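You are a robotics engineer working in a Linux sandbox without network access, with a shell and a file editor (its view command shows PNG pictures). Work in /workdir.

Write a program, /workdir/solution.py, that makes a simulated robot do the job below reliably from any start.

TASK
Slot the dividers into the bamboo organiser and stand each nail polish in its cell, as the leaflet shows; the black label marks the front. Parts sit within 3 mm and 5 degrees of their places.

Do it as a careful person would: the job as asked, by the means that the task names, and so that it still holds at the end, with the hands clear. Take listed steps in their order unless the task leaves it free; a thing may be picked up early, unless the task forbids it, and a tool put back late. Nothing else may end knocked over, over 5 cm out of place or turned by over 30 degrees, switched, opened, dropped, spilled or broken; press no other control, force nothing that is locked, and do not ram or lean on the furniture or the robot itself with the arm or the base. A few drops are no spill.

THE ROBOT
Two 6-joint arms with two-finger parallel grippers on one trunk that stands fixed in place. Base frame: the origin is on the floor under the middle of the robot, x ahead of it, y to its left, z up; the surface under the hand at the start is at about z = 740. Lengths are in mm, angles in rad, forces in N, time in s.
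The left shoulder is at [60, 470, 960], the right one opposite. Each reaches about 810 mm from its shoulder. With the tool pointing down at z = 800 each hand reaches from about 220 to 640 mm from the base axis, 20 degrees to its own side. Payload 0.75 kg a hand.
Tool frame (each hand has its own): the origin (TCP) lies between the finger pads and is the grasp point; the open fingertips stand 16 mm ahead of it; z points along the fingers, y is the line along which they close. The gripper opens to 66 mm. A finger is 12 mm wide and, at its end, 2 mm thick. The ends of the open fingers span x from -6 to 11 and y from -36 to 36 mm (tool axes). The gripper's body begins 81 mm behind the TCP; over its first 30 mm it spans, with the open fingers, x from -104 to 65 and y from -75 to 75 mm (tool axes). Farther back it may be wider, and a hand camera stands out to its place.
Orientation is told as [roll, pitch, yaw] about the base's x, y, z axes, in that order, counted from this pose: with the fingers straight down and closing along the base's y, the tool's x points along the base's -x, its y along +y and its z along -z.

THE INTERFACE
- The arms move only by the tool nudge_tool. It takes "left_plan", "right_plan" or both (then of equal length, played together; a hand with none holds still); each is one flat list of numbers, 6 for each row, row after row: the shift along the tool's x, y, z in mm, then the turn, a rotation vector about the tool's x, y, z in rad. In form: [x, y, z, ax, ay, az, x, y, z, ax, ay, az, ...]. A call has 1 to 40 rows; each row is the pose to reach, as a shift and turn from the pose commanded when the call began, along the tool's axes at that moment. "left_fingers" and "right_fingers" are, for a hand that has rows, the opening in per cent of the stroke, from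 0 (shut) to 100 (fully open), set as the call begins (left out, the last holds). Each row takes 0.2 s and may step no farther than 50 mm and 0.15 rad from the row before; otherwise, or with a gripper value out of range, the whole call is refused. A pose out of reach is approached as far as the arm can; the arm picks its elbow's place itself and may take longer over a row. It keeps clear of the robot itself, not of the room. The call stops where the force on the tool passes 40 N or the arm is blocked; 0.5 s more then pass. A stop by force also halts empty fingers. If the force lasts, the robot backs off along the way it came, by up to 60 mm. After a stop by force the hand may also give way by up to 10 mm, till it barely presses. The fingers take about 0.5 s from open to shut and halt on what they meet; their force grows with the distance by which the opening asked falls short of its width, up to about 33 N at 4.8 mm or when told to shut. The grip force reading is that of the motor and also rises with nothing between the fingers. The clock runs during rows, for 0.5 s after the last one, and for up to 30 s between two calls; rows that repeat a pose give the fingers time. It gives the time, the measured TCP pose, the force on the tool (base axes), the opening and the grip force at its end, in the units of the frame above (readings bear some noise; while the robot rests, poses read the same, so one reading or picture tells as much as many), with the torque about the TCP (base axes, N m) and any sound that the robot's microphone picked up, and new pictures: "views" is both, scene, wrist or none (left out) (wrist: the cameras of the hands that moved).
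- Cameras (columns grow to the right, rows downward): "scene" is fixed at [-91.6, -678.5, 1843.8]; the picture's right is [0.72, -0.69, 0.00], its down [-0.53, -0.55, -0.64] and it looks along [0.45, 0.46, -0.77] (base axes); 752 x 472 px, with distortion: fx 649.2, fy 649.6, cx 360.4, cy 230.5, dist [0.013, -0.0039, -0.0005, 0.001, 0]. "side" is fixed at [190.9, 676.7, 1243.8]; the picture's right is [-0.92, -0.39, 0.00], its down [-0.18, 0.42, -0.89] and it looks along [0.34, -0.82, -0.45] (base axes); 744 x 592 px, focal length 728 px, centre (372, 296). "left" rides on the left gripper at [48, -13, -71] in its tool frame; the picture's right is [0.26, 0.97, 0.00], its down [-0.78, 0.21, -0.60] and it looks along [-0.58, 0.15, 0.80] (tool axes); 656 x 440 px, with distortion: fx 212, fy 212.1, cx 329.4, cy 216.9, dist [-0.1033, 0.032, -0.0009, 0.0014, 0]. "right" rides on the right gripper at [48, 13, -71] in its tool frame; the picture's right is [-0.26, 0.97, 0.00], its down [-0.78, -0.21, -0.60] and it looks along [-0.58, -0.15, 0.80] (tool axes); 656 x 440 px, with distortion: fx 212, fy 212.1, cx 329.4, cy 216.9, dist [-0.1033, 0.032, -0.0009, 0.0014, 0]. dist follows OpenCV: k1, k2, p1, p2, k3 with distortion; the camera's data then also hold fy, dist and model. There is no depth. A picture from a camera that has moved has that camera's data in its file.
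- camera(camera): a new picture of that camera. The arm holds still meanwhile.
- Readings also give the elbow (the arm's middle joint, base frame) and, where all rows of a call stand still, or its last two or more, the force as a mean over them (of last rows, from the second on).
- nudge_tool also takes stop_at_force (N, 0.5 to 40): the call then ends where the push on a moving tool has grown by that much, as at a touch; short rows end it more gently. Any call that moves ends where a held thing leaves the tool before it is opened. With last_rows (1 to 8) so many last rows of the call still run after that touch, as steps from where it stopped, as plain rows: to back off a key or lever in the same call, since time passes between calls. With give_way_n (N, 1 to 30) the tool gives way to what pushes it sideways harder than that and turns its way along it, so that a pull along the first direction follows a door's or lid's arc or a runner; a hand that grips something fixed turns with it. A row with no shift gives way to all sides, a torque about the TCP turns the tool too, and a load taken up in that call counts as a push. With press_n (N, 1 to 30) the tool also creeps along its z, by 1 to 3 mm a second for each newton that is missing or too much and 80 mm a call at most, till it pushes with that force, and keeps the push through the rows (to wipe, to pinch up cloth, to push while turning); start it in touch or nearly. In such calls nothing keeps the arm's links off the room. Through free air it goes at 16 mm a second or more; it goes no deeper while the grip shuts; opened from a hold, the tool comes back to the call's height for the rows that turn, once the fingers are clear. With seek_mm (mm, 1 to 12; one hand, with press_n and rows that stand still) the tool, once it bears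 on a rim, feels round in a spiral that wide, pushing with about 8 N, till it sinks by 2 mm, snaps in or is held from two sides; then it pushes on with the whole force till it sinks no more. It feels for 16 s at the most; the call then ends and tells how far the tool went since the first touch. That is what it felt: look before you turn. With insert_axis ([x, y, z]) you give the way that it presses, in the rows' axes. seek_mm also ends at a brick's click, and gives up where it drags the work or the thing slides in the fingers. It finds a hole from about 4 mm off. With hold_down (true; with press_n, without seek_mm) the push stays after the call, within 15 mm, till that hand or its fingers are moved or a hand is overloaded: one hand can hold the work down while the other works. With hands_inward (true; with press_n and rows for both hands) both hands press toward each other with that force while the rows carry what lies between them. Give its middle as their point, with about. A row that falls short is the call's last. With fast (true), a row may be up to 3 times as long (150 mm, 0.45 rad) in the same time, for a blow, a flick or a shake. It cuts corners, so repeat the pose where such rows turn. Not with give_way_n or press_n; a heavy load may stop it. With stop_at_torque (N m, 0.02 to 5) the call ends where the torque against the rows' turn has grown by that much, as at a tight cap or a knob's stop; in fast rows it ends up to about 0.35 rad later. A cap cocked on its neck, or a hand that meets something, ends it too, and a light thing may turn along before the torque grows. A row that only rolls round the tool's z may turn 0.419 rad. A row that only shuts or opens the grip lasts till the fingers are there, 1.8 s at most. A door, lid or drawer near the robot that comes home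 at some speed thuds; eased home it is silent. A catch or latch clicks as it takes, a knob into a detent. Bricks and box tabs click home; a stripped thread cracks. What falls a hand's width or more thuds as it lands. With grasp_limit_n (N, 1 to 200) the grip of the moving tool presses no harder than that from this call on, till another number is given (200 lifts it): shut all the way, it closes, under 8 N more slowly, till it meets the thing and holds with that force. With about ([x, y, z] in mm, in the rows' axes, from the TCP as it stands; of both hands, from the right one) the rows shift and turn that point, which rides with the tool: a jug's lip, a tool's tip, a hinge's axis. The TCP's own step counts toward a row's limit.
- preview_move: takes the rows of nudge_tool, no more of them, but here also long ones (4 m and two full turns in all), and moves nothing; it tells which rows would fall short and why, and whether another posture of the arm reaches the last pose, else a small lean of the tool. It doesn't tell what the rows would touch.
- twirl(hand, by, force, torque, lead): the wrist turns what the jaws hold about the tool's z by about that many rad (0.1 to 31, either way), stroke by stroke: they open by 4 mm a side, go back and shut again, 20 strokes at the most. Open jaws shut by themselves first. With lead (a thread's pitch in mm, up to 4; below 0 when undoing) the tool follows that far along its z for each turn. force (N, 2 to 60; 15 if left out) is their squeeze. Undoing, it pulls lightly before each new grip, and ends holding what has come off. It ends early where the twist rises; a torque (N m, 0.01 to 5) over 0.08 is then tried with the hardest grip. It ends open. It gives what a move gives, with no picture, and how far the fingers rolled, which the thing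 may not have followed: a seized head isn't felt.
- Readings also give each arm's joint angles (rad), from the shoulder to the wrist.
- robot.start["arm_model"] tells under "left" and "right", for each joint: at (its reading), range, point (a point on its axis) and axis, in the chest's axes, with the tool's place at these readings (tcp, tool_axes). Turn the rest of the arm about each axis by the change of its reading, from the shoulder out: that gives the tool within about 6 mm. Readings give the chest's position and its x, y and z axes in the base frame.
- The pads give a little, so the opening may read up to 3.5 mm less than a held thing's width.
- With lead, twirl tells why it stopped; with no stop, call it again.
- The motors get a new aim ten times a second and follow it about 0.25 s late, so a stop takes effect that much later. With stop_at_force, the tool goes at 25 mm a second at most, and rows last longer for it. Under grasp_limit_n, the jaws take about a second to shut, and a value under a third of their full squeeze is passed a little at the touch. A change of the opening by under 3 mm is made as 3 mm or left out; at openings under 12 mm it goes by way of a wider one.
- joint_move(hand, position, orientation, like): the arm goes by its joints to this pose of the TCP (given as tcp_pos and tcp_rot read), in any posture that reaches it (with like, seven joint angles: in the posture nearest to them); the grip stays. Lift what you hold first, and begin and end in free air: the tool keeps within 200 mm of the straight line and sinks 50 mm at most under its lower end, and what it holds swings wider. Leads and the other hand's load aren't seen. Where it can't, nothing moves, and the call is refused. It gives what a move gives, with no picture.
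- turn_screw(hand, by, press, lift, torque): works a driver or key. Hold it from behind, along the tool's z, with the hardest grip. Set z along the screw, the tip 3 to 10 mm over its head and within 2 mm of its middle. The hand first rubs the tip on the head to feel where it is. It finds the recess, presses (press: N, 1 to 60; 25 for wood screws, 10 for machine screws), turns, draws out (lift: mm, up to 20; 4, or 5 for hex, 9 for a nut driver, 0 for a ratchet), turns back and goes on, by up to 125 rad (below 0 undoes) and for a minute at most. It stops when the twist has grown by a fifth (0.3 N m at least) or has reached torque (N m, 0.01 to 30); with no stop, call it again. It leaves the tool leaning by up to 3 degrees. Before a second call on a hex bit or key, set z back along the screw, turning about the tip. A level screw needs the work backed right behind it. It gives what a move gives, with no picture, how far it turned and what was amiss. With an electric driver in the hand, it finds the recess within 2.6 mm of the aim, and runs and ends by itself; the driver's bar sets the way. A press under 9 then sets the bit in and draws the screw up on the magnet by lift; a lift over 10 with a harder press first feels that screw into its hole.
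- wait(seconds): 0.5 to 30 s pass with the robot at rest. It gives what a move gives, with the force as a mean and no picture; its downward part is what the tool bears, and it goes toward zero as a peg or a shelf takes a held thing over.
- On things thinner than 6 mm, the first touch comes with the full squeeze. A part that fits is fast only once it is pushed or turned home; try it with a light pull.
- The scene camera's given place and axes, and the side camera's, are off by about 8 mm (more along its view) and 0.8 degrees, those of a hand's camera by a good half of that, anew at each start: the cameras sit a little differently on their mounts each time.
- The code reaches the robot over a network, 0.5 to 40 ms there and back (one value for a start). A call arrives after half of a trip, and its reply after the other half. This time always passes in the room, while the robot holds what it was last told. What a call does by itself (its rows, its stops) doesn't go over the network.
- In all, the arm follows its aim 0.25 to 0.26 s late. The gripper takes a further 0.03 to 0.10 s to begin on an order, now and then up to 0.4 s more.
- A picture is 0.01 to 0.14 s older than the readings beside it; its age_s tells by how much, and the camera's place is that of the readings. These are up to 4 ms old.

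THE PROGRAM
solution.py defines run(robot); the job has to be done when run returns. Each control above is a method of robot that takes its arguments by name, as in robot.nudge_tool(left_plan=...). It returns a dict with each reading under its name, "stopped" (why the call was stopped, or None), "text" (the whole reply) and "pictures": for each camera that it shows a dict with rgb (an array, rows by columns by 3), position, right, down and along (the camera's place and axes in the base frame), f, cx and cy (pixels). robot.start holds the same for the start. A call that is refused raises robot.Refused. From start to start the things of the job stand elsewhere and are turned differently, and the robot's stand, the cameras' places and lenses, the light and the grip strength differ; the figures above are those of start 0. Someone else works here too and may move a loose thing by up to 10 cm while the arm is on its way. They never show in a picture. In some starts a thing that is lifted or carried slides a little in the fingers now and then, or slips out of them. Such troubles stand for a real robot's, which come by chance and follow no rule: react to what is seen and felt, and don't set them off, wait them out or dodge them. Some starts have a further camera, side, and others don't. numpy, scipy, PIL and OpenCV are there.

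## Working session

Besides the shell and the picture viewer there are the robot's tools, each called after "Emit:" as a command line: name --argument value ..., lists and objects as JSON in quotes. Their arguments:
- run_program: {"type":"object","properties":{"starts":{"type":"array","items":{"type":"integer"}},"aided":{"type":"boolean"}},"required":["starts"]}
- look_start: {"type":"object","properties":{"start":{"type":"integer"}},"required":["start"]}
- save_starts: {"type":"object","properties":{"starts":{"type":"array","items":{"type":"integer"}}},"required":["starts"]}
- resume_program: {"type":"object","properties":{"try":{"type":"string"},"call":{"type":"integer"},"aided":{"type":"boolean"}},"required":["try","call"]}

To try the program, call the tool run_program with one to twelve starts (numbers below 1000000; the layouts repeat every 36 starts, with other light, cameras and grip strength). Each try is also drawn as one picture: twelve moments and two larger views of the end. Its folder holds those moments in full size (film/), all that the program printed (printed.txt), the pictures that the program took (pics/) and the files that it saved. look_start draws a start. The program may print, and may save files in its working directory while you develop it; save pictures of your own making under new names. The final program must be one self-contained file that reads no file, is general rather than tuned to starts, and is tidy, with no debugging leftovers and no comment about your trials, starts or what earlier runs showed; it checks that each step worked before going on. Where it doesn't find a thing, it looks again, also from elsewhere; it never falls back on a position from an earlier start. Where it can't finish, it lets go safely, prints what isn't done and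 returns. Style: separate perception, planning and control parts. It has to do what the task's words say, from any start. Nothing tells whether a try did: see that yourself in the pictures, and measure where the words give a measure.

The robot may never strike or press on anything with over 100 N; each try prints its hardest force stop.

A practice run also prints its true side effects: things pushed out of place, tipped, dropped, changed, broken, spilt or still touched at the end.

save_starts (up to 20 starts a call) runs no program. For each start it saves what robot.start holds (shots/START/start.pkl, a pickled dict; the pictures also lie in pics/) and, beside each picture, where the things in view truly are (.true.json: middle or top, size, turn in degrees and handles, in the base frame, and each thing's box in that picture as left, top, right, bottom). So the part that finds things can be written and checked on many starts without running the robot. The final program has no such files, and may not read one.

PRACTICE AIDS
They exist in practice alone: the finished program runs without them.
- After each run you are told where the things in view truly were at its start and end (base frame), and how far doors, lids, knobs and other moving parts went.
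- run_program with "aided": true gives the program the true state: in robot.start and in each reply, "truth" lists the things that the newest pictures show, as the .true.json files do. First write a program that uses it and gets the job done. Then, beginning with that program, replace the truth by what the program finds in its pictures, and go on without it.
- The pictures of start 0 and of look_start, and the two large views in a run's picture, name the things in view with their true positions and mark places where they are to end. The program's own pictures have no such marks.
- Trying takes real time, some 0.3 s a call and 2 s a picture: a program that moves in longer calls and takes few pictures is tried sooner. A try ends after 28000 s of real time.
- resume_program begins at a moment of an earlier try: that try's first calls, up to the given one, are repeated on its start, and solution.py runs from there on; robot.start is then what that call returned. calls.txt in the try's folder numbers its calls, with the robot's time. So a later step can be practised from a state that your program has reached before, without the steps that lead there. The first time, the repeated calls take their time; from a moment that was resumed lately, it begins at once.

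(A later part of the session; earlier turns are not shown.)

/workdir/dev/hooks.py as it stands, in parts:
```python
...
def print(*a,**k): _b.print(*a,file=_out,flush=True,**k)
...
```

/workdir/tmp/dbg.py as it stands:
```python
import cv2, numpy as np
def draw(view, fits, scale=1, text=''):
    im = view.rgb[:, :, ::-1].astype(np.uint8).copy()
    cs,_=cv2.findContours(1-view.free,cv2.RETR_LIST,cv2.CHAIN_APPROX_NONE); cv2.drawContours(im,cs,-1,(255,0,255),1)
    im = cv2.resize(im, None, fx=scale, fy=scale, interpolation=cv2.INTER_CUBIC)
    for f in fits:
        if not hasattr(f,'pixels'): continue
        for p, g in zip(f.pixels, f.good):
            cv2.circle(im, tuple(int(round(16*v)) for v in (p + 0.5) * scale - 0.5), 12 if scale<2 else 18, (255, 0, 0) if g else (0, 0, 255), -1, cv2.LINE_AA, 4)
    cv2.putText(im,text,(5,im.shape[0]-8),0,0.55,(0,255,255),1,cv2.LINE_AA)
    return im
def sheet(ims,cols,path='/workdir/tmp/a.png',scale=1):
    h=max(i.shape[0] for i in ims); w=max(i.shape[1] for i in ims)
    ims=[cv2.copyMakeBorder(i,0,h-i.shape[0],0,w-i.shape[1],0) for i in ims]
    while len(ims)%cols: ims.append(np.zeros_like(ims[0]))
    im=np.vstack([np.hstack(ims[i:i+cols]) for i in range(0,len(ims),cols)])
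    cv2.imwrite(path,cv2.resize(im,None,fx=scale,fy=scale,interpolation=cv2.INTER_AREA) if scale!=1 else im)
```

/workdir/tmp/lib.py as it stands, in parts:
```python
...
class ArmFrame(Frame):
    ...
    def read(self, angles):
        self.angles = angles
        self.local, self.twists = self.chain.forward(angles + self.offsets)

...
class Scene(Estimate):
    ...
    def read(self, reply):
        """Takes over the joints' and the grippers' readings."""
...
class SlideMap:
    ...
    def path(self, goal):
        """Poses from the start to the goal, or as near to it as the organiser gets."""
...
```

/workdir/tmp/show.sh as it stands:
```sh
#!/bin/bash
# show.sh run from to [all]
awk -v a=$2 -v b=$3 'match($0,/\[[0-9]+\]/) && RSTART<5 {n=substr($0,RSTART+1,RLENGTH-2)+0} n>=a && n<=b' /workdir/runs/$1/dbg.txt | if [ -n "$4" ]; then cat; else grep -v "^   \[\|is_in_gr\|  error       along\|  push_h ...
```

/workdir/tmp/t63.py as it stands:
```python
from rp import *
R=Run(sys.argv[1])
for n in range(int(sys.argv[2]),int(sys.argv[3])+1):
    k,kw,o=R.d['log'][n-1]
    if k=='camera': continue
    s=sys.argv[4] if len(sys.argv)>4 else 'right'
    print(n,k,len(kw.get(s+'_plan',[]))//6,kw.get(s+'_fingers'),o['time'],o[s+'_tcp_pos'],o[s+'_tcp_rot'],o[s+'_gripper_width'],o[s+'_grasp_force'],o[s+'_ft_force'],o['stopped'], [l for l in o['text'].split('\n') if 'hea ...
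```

```bash
cd /workdir && tmp/show.sh 040_start196 33 130 | grep -v "^\[.*seek\|suspect"; echo;  tmp/show.sh 040_start196 572 640 | grep -v "^\[.*seek"; echo; tmp/show.sh 040_start197 396 480 | grep -v "^\[.*seek"; echo;  tmp/show.sh 040_start189 561 680 | grep -v "^\[.*seek"
```

```text
[33] INJECTED DROP divider 2 h=59
[36] TROUBLE long divider 2 slipped out of the fingers
[52] t=103 take divider 2
      grip divider 2 [615. 232. 756.] z-axis [-0.04  0.99 -0.12] x-axis [1.   0.04 0.02] open 56 width 40 crowd 30 held [-47. -12. -20.] tilt 50
[59] TROUBLE long divider 2 is not in the fingers
[75] t=159 take divider 2
      grip divider 2 [614. 232. 757.] z-axis [-0.04  1.   -0.09] x-axis [-1.   -0.04 -0.02] open 56 width 40 crowd 22 held [ -0.  14. -20.] tilt 77
[82] TROUBLE long divider 2 is not in the fingers
[118] TROUBLE long divider 2 is not to be found

[572] INJECTED DROP divider 5 h=50
[575] TROUBLE short divider 5 slipped out of the fingers
      suspect [594. 235. 749.] z-axis [ 0.01  0.86 -0.52] x-axis [0.99 0.07 0.12]
[589] t=1233 take divider 5
      grip divider 5 [591. 233. 748.] z-axis [-0.01  0.78 -0.62] x-axis [1.   0.02 0.01] None
[589] TROUBLE short divider 5 is out of reach
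      suspect [595. 201. 766.] z-axis [ 0.   -0.89  0.46] x-axis [-1.   -0.03 -0.06]
[601] t=1251 take divider 5
      grip divider 5 [591. 233. 748.] z-axis [-0.01  0.78 -0.62] x-axis [-1.   -0.02 -0.01] None
[601] TROUBLE short divider 5 is out of reach
      suspect [592. 235. 750.] z-axis [-0.    0.93 -0.37] x-axis [-0.99 -0.04 -0.1 ]
[613] t=1268 take divider 5
      grip divider 5 [591. 233. 748.] z-axis [-0.01  0.79 -0.61] x-axis [-1.   -0.02 -0.01] None
[613] TROUBLE short divider 5 is out of reach
      suspect [591. 235. 749.] z-axis [-0.01  0.9  -0.44] x-axis [-1.   -0.04 -0.06]
[625] t=1286 take divider 5
      grip divider 5 [592. 233. 749.] z-axis [-0.01  0.8  -0.61] x-axis [-1.   -0.02 -0.01] None
[625] TROUBLE short divider 5 is out of reach
      suspect [590. 236. 749.] z-axis [ 0.    0.91 -0.41] x-axis [-1.   -0.03 -0.07]
[637] t=1304 take divider 5
      grip divider 5 [591. 234. 748.] z-axis [-0.01  0.79 -0.62] x-axis [-1.   -0.02 -0.01] None
[637] TROUBLE short divider 5 is out of reach

[396] INJECTED DROP divider 5 h=49
[399] TROUBLE short divider 5 slipped out of the fingers
      suspect None
      suspect None
      suspect [536. 251. 772.] z-axis [-0.15  0.71 -0.68] x-axis [-0.9   0.19  0.4 ]
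      suspect [745.  32. 786.] z-axis [-0.17 -0.28 -0.94] x-axis [ 0.05  0.95 -0.29]
      suspect [786.  13. 793.] z-axis [0.74 0.35 0.58] x-axis [-0.35  0.93 -0.12]
[435] TROUBLE short divider 5 is not to be found
      suspect [553. 237. 786.] z-axis [ 0.02 -0.32  0.95] x-axis [-0.99  0.15  0.07]
      suspect [650.  97. 826.] z-axis [-0.24 -0.66 -0.71] x-axis [-0.82 -0.26  0.51]
      suspect [711. 121. 802.] z-axis [-0.26  0.48 -0.83] x-axis [-0.85  0.3   0.44]
      suspect [748.  39. 774.] z-axis [-0.27 -0.08 -0.96] x-axis [-0.09  0.99 -0.06]
      suspect [743.  41. 778.] z-axis [-0.81 -0.02 -0.58] x-axis [ 0.2   0.93 -0.3 ]
[469] TROUBLE short divider 5 is not to be found
      suspect [553. 246. 742.] z-axis [-0.03  0.1  -0.99] x-axis [ 0.99 -0.15 -0.04]

[561] INJECTED DROP divider 5 h=32
[564] TROUBLE short divider 5 slipped out of the fingers
      suspect [545. 258. 757.] z-axis [-0.19  0.98 -0.05] x-axis [0.98 0.19 0.07]
[578] t=1055 take divider 5
      grip divider 5 [547. 253. 758.] z-axis [-0.08  1.   -0.02] x-axis [1.   0.08 0.  ] open 56 width 40 crowd 0 held [-73. -12. -20.] tilt -108
[580] t=1063 search ['rack']
      grip divider 5 [547. 258. 761.] z-axis [-0.07  1.   -0.02] x-axis [1.   0.07 0.  ] open 56 width 40 crowd 0 held [-73. -12. -20.] tilt -102
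[593] t=1088 search ['rack']
      grip divider 5 [561. 250. 761.] z-axis [-0.07  1.   -0.02] x-axis [1.   0.07 0.02] open 56 width 40 crowd 0 held [-73. -12. -20.] tilt -102
[604] t=1110 search ['rack']
      grip divider 5 [555. 256. 761.] z-axis [-0.07  1.   -0.02] x-axis [1.   0.07 0.02] open 56 width 40 crowd 0 held [-73. -12. -20.] tilt -105
[623] t=1141 search ['rack']
[632] TROUBLE short divider 5 does not stay where it is seen
      suspect [545. 253. 753.] z-axis [-0.11  0.97 -0.2 ] x-axis [0.99 0.13 0.06]
[644] t=1177 take divider 5
      grip divider 5 [547. 253. 756.] z-axis [-0.08  1.   -0.04] x-axis [1.   0.08 0.01] open 56 width 40 crowd 0 held [-73. -12. -20.] tilt -110
[646] t=1184 search ['rack']
      grip divider 5 [553. 252. 755.] z-axis [-0.08  1.   -0.04] x-axis [1.   0.08 0.01] open 56 width 40 crowd 0 held [-73. -12. -20.] tilt -111
[663] t=1213 search ['rack']
      grip divider 5 [559. 247. 755.] z-axis [-0.08  1.   -0.04] x-axis [1.   0.08 0.01] open 56 width 40 crowd 0 held [-73. -12. -20.] tilt -108
[674] t=1235 search ['rack']
```

```bash
cd /workdir && ls runs/040_start189/d1[56]*.jpg runs/040_start191/d04*.jpg runs/040_start191/d05*.jpg runs/040_start196/d0[45]*.jpg runs/040_start196/d58*.jpg runs/040_start197/d40*.jpg runs/040_start189/d57*.jpg runs/040_start189/d58*.jpg | xargs -n1 | sed 's/runs.040_start//' | tr '\n' ' '; cat tmp/mont.py
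```

```text
189/d156.jpg 189/d158.jpg 189/d160.jpg 189/d162.jpg 189/d164.jpg 189/d166.jpg 189/d168.jpg 189/d570.jpg 189/d572.jpg 189/d574.jpg 189/d576.jpg 189/d578.jpg 189/d580.jpg 189/d582.jpg 189/d583.jpg 189/d585.jpg 189/d586.jpg 189/d588.jpg 189/d589.jpg 191/d040.jpg 191/d042.jpg 191/d044.jpg 191/d046.jpg 191/d048.jpg 191/d050.jpg 191/d052.jpg 191/d054.jpg 196/d040.jpg 196/d042.jpg 196/d044.jpg 196/d046.jpg 196/d048.jpg 196/d050.jpg 196/d052.jpg 196/d054.jpg 196/d056.jpg 196/d581.jpg 196/d583.jpg 196/d585.jpg 196/d587.jpg 196/d589.jpg 197/d403.jpg 197/d405.jpg 197/d407.jpg 197/d409.jpg import sys, cv2, numpy as np, os
# usage: mont.py cols scale files...
cols=int(sys.argv[1]); sc=float(sys.argv[2]); fs=sys.argv[3:]
ims=[]
for f in fs:
    im=cv2.imread(f); im=cv2.resize(im,None,fx=sc,fy=sc,interpolation=cv2.INTER_CUBIC if sc>1 else cv2.INTER_AREA)
    cv2.putText(im,os.path.basename(f)[:-4],(5,18),0,0.6,(0,0,255),2); ims.append(im)
h=max(i.shape[0] for i in ims); w=max(i.shape[1] for i in ims)
ims=[cv2.copyMakeBorder(i,0,h-i.shape[0],0,w-i.shape[1],0) for i in ims]
while len(ims)%cols: ims.append(np.zeros_like(ims[0]))
cv2.imwrite('/workdir/tmp/a.png',np.vstack([np.hstack(ims[i:i+cols]) for i in range(0,len(ims),cols)]))
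```

```bash
cd /workdir && python tmp/mont.py 3 0.62 runs/040_start189/d16{2,4,6}.jpg runs/040_start191/d0{46,48,50}.jpg runs/040_start196/d0{48,50,52}.jpg
```

```text
(no output)
```

View /workdir/tmp/a.png

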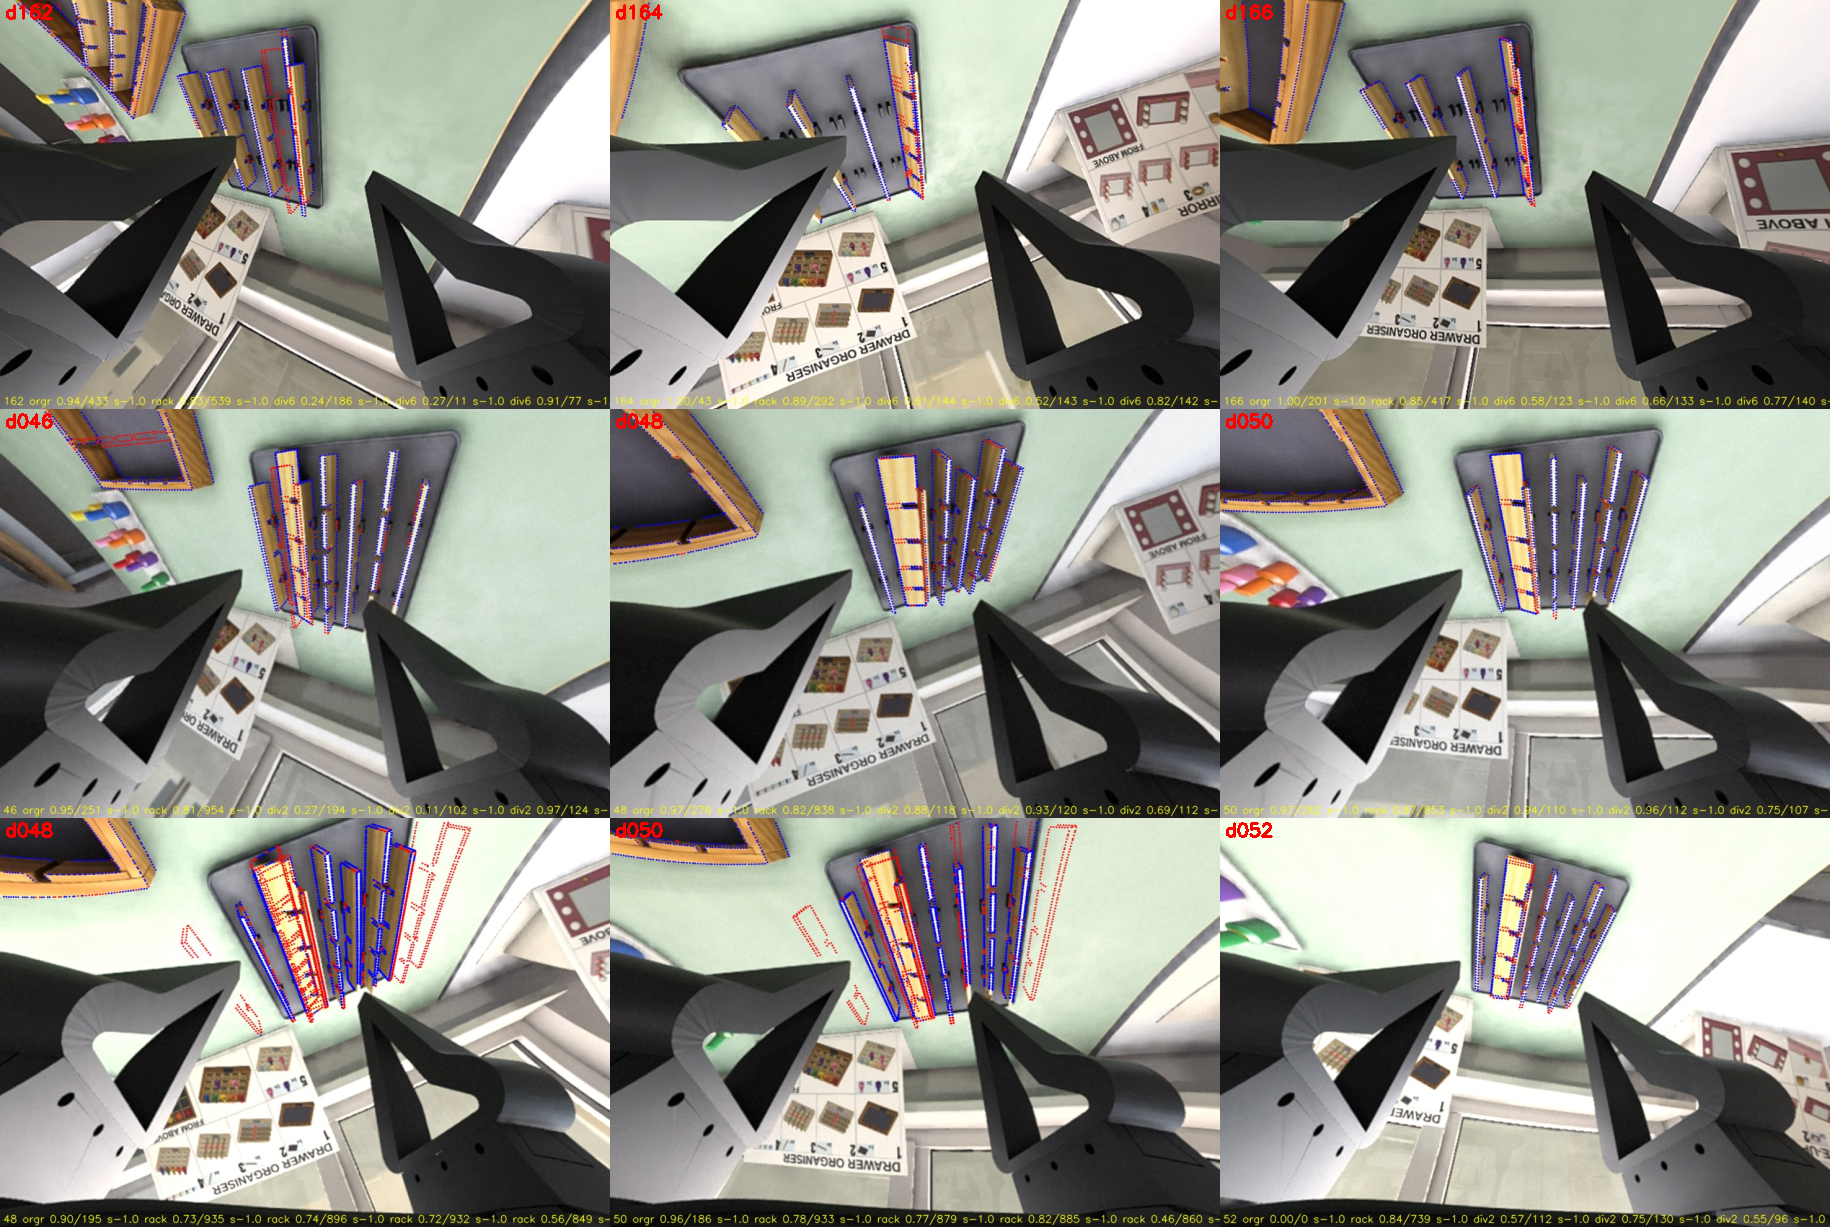

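```bash
cd /workdir && python - <<'E'
import glob,re,os
for d in sorted(glob.glob('runs/0*')):
    f=d+'/dbg.txt'
    if not os.path.exists(f): continue
    L=open(f).read().split('\n')
    nat=[]
    for i,l in enumerate(L):
        if 'slipped' in l and 'TROUBLE' in l:
            inj=any('INJECTED DROP' in x for x in L[max(0,i-4):i])
            if not inj:
                nxt=next((x.strip()[:95] for x in L[i:i+60] if x.startswith('      grip')),'')
                nat.append((l[:40],nxt))
    takes=sum(' take divider' in l for l in L)
    if d>'runs/015':
        for n in nat:
            if 'divider' in n[0]: print(d[5:],takes,*n)
E
python - <<'E'
import glob,os
td=tb=sd=sb=0
for d in sorted(glob.glob('/workdir/runs/0*')):
    f=d+'/dbg.txt'
    if not os.path.exists(f): continue
    t=open(f).read()
    if 'INJECTED DROP' in t: continue
    td+=t.count(' take divider'); tb+=sum(t.count(' take '+c) for c in 'red orange yellow green blue pink purple'.split())
    for l in t.split('\n'):
        if 'TROUBLE' in l and 'slipped' in l: sd+='divider' in l; sb+='bottle' in l
print(td,sd,tb,sb)
E
```

```text
016_start4 0 [108] TROUBLE a long divider slipped out 
017_start1 0 [41] TROUBLE a long divider slipped out  
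023_start66 0 [56] TROUBLE a long divider slipped out  
028_start43 9 [297] TROUBLE short divider 1 slipped ou grip divider 1 [339.  58. 808.] z-axis [-0.01  0.    1.  ] x-axis [ 0.99 -0.16  0.01] open 19 w
028_start43 9 [338] TROUBLE short divider 1 slipped ou grip divider 1 [339.  59. 808.] z-axis [-0.  0.  1.] x-axis [ 0.99 -0.15  0.01] open 19 width 5
028_start43 9 [358] TROUBLE short divider 1 slipped ou 
037_start114 9 [120] TROUBLE short divider 1 slipped ou grip divider 1 [569. 167. 793.] z-axis [0.09 0.13 0.99] x-axis [-1.   -0.01  0.09] open 27 widt
037_start114 9 [199] TROUBLE short divider 5 slipped ou grip divider 5 [567. 297. 784.] z-axis [0. 0. 1.] x-axis [ 1.   -0.03 -0.  ] open 19 width 5 cr
240 5 262 13
```

```bash
cd /workdir && tmp/show.sh 037_start114 108 160; python tmp/t63.py 037_start114 116 122 left; python tmp/t63.py 037_start114 195 201 left
```

```text
      error divider 6 0.2 [ 0.4 -0.   0.1]
[112] t=211 take divider 1
      grip divider 1 [562. 164. 785.] z-axis [ 0. -0.  1.] x-axis [ 1.   -0.03 -0.  ] open 19 width 5 crowd 0 held [-22.   0. -15.] tilt 10
[120] TROUBLE short divider 1 slipped out of the fingers
[123] t=234 seek divider 1
      suspect [568. 165. 787.] z-axis [0.07 0.08 0.99] x-axis [-1.   -0.01  0.07]
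[135] t=256 take divider 1
      grip divider 1 [569. 167. 793.] z-axis [0.09 0.13 0.99] x-axis [-1.   -0.01  0.09] open 27 width 5 crowd 0 held [ 22.   2. -15.] tilt 10
[143] t=273 hover divider 1
      hover       along 4.2 side [0.  0.1] up [22.8 39.8] F [0.1, -0.7, 3.6]
      enter_near_groove along 0.9 side [0.9 2.9] up [-14.6   2.3] F [3.5, 2.4, 1.7]
      enter_far_groove along 0.9 side [0.9 2.9] up [-14.6   2.3] F [3.5, 2.4, 1.7]
      enter_far_groove along 1.0 side [0.8 1.4] up [-14.9   2.2] F [5.2, -3.5, 3.7]
      enter_far_groove along -0.1 side [-0.1 -0.6] up [-16.   -4.9] F [-7.2, 15.2, 4.2]
[157] t=300 push_home divider 1
117 nudge_tool 5 None 224.1 [538.0, 167.9, 780.3] [0.031, -0.173, -0.035] 18.7 0.1 [2.4, -2.0, 4.1] None []
118 nudge_tool 4 None 225.5 [536.7, 168.8, 768.4] [0.033, -0.162, -0.037] 18.7 0.1 [-2.2, 1.7, 4.6] None []
119 nudge_tool 4 0.0 226.8 [537.6, 168.2, 768.4] [0.028, -0.168, -0.037] 3.9 33.0 [4.5, -4.7, 7.7] None []
120 nudge_tool 9 None 229.4 [539.5, 169.1, 828.8] [0.028, -0.166, -0.037] 0.0 25.9 [7.0, -5.2, 0.4] stopped in row 9 (left hand): the held thing left the tool; the commanded pose is now the measured one []
121 nudge_tool 4 21.21212121212121 231.3 [539.7, 168.9, 828.6] [0.028, -0.168, -0.037] 14.0 0.0 [6.2, -4.6, 0.9] None []
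122 nudge_tool 7 None 233.3 [537.6, 171.0, 865.0] [0.04, -0.155, -0.037] 14.0 0.0 [-0.9, 0.1, -6.0] None []
196 nudge_tool 5 None 372.1 [542.1, 300.8, 779.2] [0.028, -0.164, -0.03] 18.7 0.0 [-1.6, 0.3, 4.1] None []
197 nudge_tool 4 None 373.5 [542.1, 300.7, 770.0] [0.028, -0.164, -0.035] 18.7 0.2 [-2.2, 0.9, 4.6] None []
198 nudge_tool 4 0.0 374.8 [542.9, 299.4, 769.9] [0.021, -0.168, -0.036] 3.9 33.4 [3.3, -1.9, 6.9] None []
199 nudge_tool 9 None 377.2 [543.3, 298.9, 831.9] [0.018, -0.168, -0.035] 0.0 25.8 [1.4, -0.3, 0.0] stopped in row 8 (left hand): the held thing left the tool; the commanded pose is now the measured one []
200 nudge_tool 4 21.21212121212121 378.7 [543.2, 298.9, 831.8] [0.018, -0.168, -0.035] 14.0 0.1 [1.8, -0.2, 1.2] None []
201 nudge_tool 6 None 380.5 [541.9, 299.3, 868.0] [0.019, -0.161, -0.035] 14.0 0.0 [-0.9, -0.5, -6.7] None []
```

```bash
cd /workdir && python tmp/mont.py 3 0.62 runs/040_start197/d40{3,5,7}.jpg runs/040_start196/d58{5,7,9}.jpg runs/040_start189/d5{76,78,80}.jpg;  tmp/show.sh 040_start197 399 425 all; tmp/show.sh 040_start189 574 586 all
```

```text
[399] TROUBLE short divider 5 slipped out of the fingers
[401] t=786 seek divider 5
   [403] left : orgr 0.92/484 s-1.0 rack 0.98/170 s-1.0 div5 0.12/164 s-1.0 div5 1.00/22 s-1.0 
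   [405] left : orgr 0.94/453 s-1.0 rack 0.86/152 s-1.0 div5 0.14/121 s-1.0 div5 0.00/0 s-1.0 
   [407] left : orgr 0.93/655 s-1.0 rack 0.86/138 s-1.0 div5 0.14/134 s-1.0 div5 0.30/46 s-1.0 
      suspect None
   [409] left : orgr 0.89/515 s-1.0 rack 0.95/171 s-1.0 div5 0.09/165 s-1.0 div5 1.00/24 s-1.0 
   [411] left : orgr 0.96/461 s-1.0 rack 0.88/152 s-1.0 div5 0.13/127 s-1.0 div5 0.00/0 s-1.0 
   [413] left : orgr 0.92/656 s-1.0 rack 0.97/126 s-1.0 div5 0.13/134 s-1.0 div5 0.29/45 s-1.0 
      suspect None
   [415] left : orgr 0.00/0 s-1.0 rack 0.98/133 s-1.0 div5 0.11/100 s-1.0 div5 0.00/0 s-1.0 
   [417] left : orgr 0.97/88 s-1.0 rack 0.99/157 s-1.0 div5 0.07/148 s-1.0 div5 0.00/0 s-1.0 
   [419] left : orgr 0.94/612 s-1.0 rack 0.83/113 s-1.0 div5 0.19/86 s-1.0 div5 0.28/18 s-1.0 
   [421] left : orgr 0.93/1245 s-1.0 rack 0.91/95 s-1.0 div5 0.19/81 s-1.0 div5 0.10/91 s-1.0 
   [423] left : orgr 0.00/0 s-1.0 rack 0.96/89 s-1.0 div5 0.14/135 s-1.0 div5 0.00/0 s-1.0 
      suspect [536. 251. 772.] z-axis [-0.15  0.71 -0.68] x-axis [-0.9   0.19  0.4 ]
   [425] left : orgr 0.90/603 s-1.0 rack 0.93/149 s-1.0 div5 0.09/148 s-1.0 div5 1.00/23 s-1.0 div5 0.47/115 s-1.0 div5 0.38/107 s-1.0 
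   [574] left : orgr 0.93/654 s-1.0 rack 0.61/178 s-1.0 rack 0.34/183 s-1.0 rack 0.61/178 s-1.0 rack 0.38/172 s-1.0 rack 0.30/181 s-1.0 div5 0.14/173 s-1.0 div5 0.92 
   [576] left : orgr 0.98/116 s-1.0 rack 0.67/157 s-1.0 rack 0.61/163 s-1.0 rack 0.69/131 s-1.0 rack 0.43/102 s-1.0 rack 0.53/132 s-1.0 div5 1.00/125 s-1.0 div5 1.00 
   [578] left : orgr 0.96/491 s-1.0 rack 0.70/105 s-1.0 rack 0.76/108 s-1.0 rack 0.83/102 s-1.0 rack 0.49/136 s-1.0 rack 0.84/100 s-1.0 div5 1.00/129 s-1.0 div5 1.00 
      is_in_grooves along 15.6 side [322.4 452.6] up [-25.2 -24.8] F [4.8, -3.8, -2.3]
[578] t=1055 take divider 5
      grip divider 5 [547. 253. 758.] z-axis [-0.08  1.   -0.02] x-axis [1.   0.08 0.  ] open 56 width 40 crowd 0 held [-73. -12. -20.] tilt -108
   [580] left : rack 0.44/200 s-1.0 rack 0.51/228 s-1.0 rack 0.44/160 s-1.0 rack 0.52/228 s-1.0 rack 0.51/167 s-1.0 rack 0.53/166 s-1.0 rack 0.45/160 s-1.0 
[580] t=1063 search ['rack']
   [582] left : rack 0.61/130 s-1.0 rack 0.66/145 s-1.0 rack 0.52/122 s-1.0 rack 0.63/134 s-1.0 rack 0.60/159 s-1.0 rack 0.49/116 s-1.0 rack 0.67/147 s-1.0 rack 0.84 
   [583] right: rack 0.00/0 s-1.0 
   [585] left : rack 0.47/168 s-1.0 rack 0.55/191 s-1.0 rack 0.51/167 s-1.0 rack 0.59/179 s-1.0 rack 0.59/162 s-1.0 rack 0.45/162 s-1.0 rack 0.59/164 s-1.0 
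   [586] right: rack 0.00/0 s-1.0 
```

View /workdir/tmp/a.png

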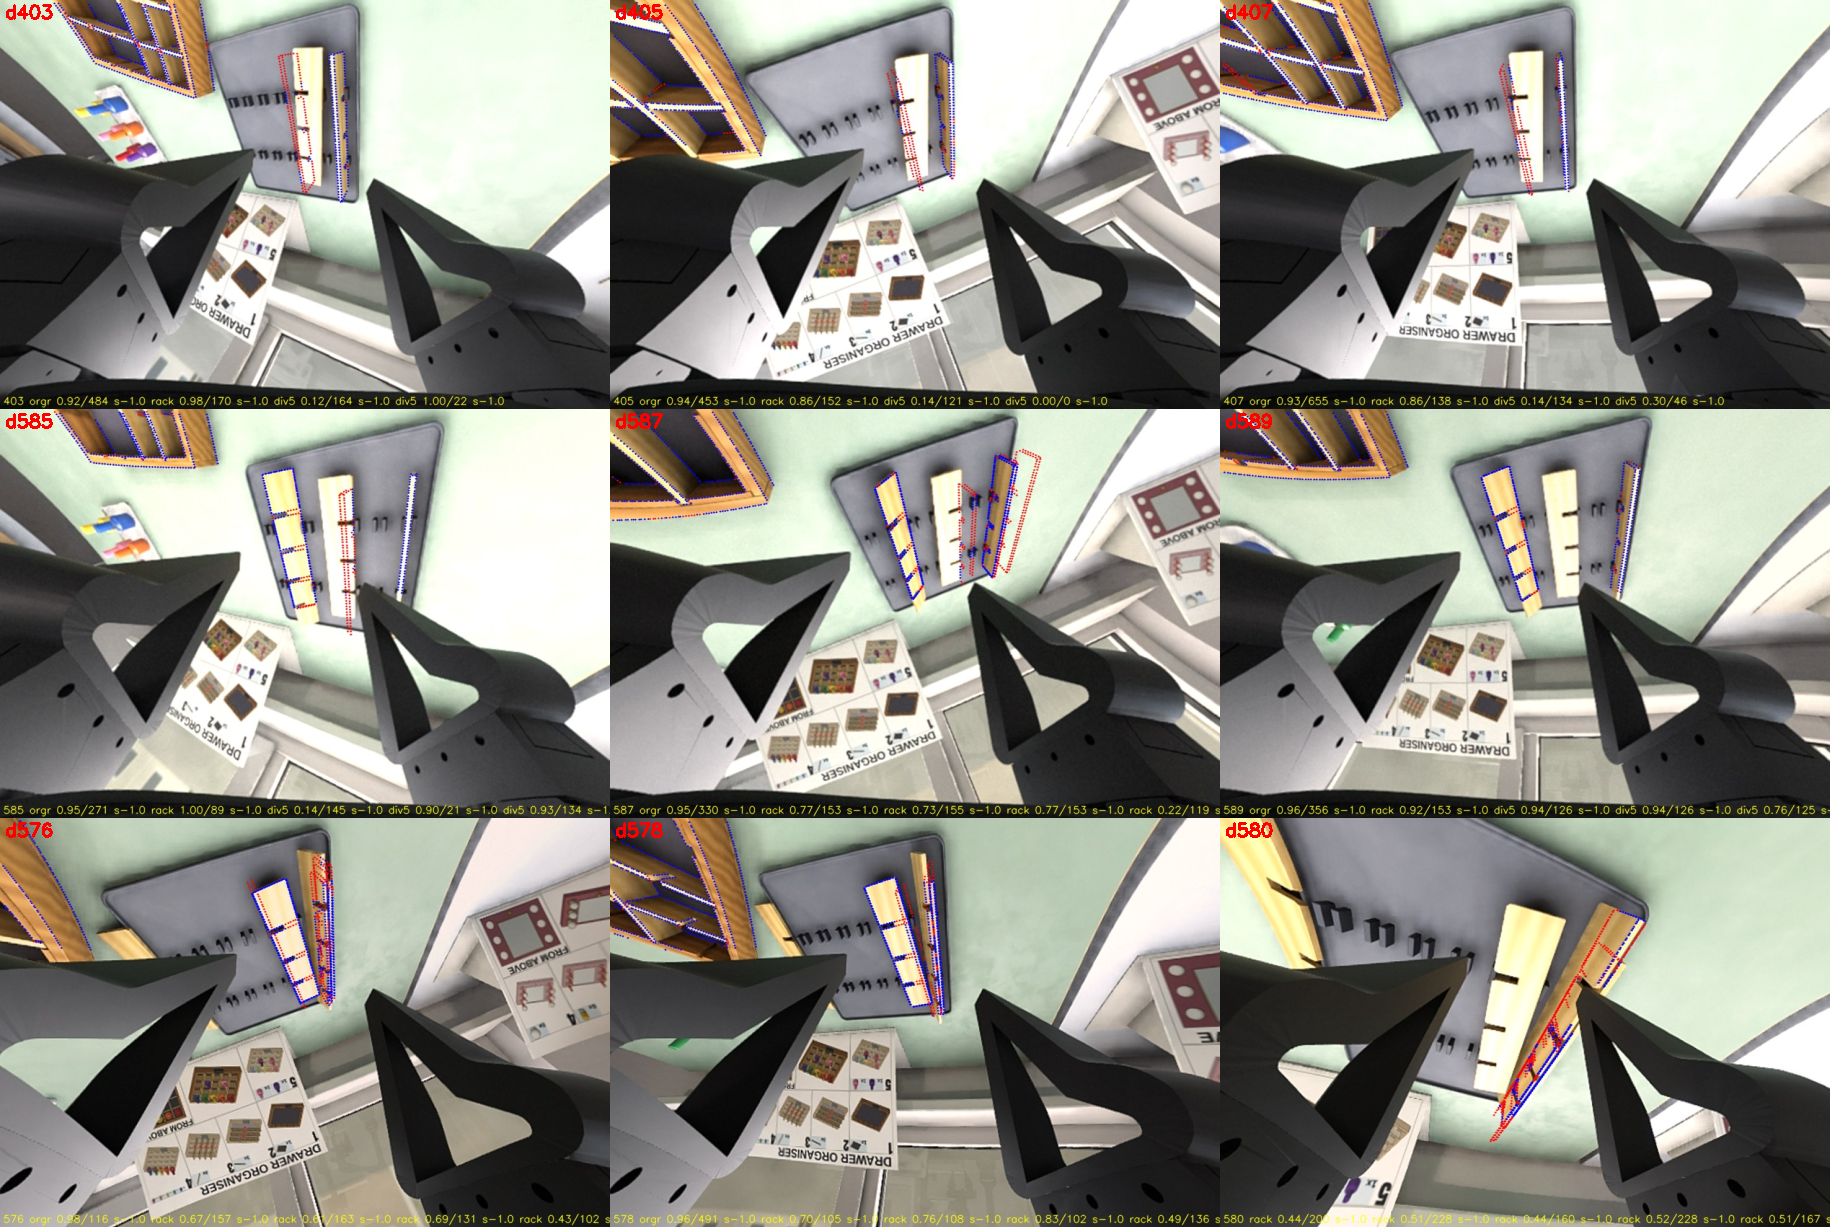

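```bash
cd /workdir && cat tmp/rp.py; cat tmp/t45.py | head -40; grep -h "^      grip" runs/039_*/dbg.txt | awk '{n=($2=="divider")?"div":"bot"; for(i=1;i<=NF;i++) if($i=="crowd") print n,$(i+1)}' | sort -k1,1 -k2n | uniq -c | tr '\n' ';'
```

```text
# replay helper: restores the scene at a look of a run
import sys, pickle, json, glob, copy
sys.path.insert(0,'/workdir/tmp')
from lib import *
import lib
from dbg import *
np.set_printoptions(precision=2,suppress=True,linewidth=200)
class Run:
    def __init__(s,name):
        s.dir=sorted(glob.glob('/workdir/runs/%s*'%name))[0]; s.d=pickle.load(open(s.dir+'/log.pkl','rb'))
        s.looks={l[0]:l for l in s.d['looks']}; s.order=[l[0] for l in s.d['looks']]
        s.files=sorted((f for f in glob.glob(s.dir+'/pics/*.png') if not f.split('/')[-1].startswith('000')),key=lambda f:int(f.split('/')[-1].split('_')[0]))
    def pic(s,f):
        p=json.load(open(f[:-4]+'.json')); p['rgb']=cv2.imread(f)[:,:,::-1].copy(); return p
    def start(s):
        st=dict(s.d['start']); st['pictures']={f.split('_')[-1][:-4]:s.pic(f) for f in sorted(glob.glob(s.dir+'/pics/000_*.png'))}; return st
    def picture(s,n): return s.pic(s.files[s.order.index(n)])
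    def truth(s,n): return s.d['log'][n-1][2].get('truth')
    def scene(s,n):
        sc=Scene(s.start()); _,cam,frames,cov,angles,opening,shapes=s.looks[n][:7]
        sc.frames={}
        for k,(v,t) in frames.items():
            f=object.__new__(getattr(lib,t)); f.__dict__.update(v)
            if t=='ArmFrame': f.chain=sc.chains[k.split()[0]]
            sc.frames[k]=f
        sc.covariance=cov.astype(float); sc.angles=dict(angles); sc.opening=dict(opening)
        sc.shapes={k:(ORGANISER if k=='organiser' else BottleShape(k) if k in CELLS else DIVIDERS[DIVIDER_KINDS[k]]) for k in shapes}
        sc.lost=set(s.looks[n][7]) if len(s.looks[n])>7 else set()
        return sc,sc.view(s.picture(n),cam)
# replays the first round of every seek of some runs; prints suspect and tracked errors against the truth
from rp import *
import time,re
for run in sys.argv[1:]:
    R=Run(run); lines=open(R.dir+'/dbg.txt').read().split('\n'); last=None
    for l in lines:
        m=re.match(r'\[(\d+)\] t=\d+ seek (.*)',l)
        if not m: continue
        n0,name=int(m.group(1)),m.group(2)
        ns=[n for n in R.order if n>n0][:6]
        if len(ns)<3 or R.truth(ns[0]) is None: continue
        sc0=R.scene(ns[0])[0]; near=apply(sc0.pose(name),middle_of(name))
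        key=(name,n0//60)
        if key==last: continue
        last=key
        def err(sc,p):
            O=[t for n in ns for t in (R.truth(n) or []) if ('bottle' in t['name'])==(name in CELLS) and ('bottle' in t['name'] or 'divider' in t['name'] and 'tray' not in t['name'])]
            w=apply(p,middle_of(name)); odd=[t for t in O if t['tilt']>5 or t['centre'][2]>800] or O
            t=min(odd,key=lambda t:np.linalg.norm(t['centre']-w)); return '%s t%d/%d'%((t['centre']-w).round(),t['tilt'],np.degrees(np.arccos(p[2,2])))
        views=[]
        for n in ns[:3]:
            sc,v=R.scene(n); sc.lose(name); sc.track(v,'organiser'); sc.track(v,'rack'); views.append(v)
        t=time.time(); w=sc.suspect(views,name,near); out='%s %d %s %.1fs: '%(run,n0,name,time.time()-t)
        if w is None: print(out,'None'); continue
        out+=err(sc,w)
        for n in ns[:3]:
            sc,v=R.scene(n); sc.lose(name); sc.track(v,'organiser'); sc.track(v,'rack')
            out+=' | '+(err(sc,sc.pose(name))+' %.2f'%sc.fit(v,name).share if sc.find(v,name,w) else '-')
        print(out.replace('.]',']').replace('. ',' '),flush=True)
     93 bot 0;     48 div 0;     32 div 5;      3 div 10;      1 div 12;
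```

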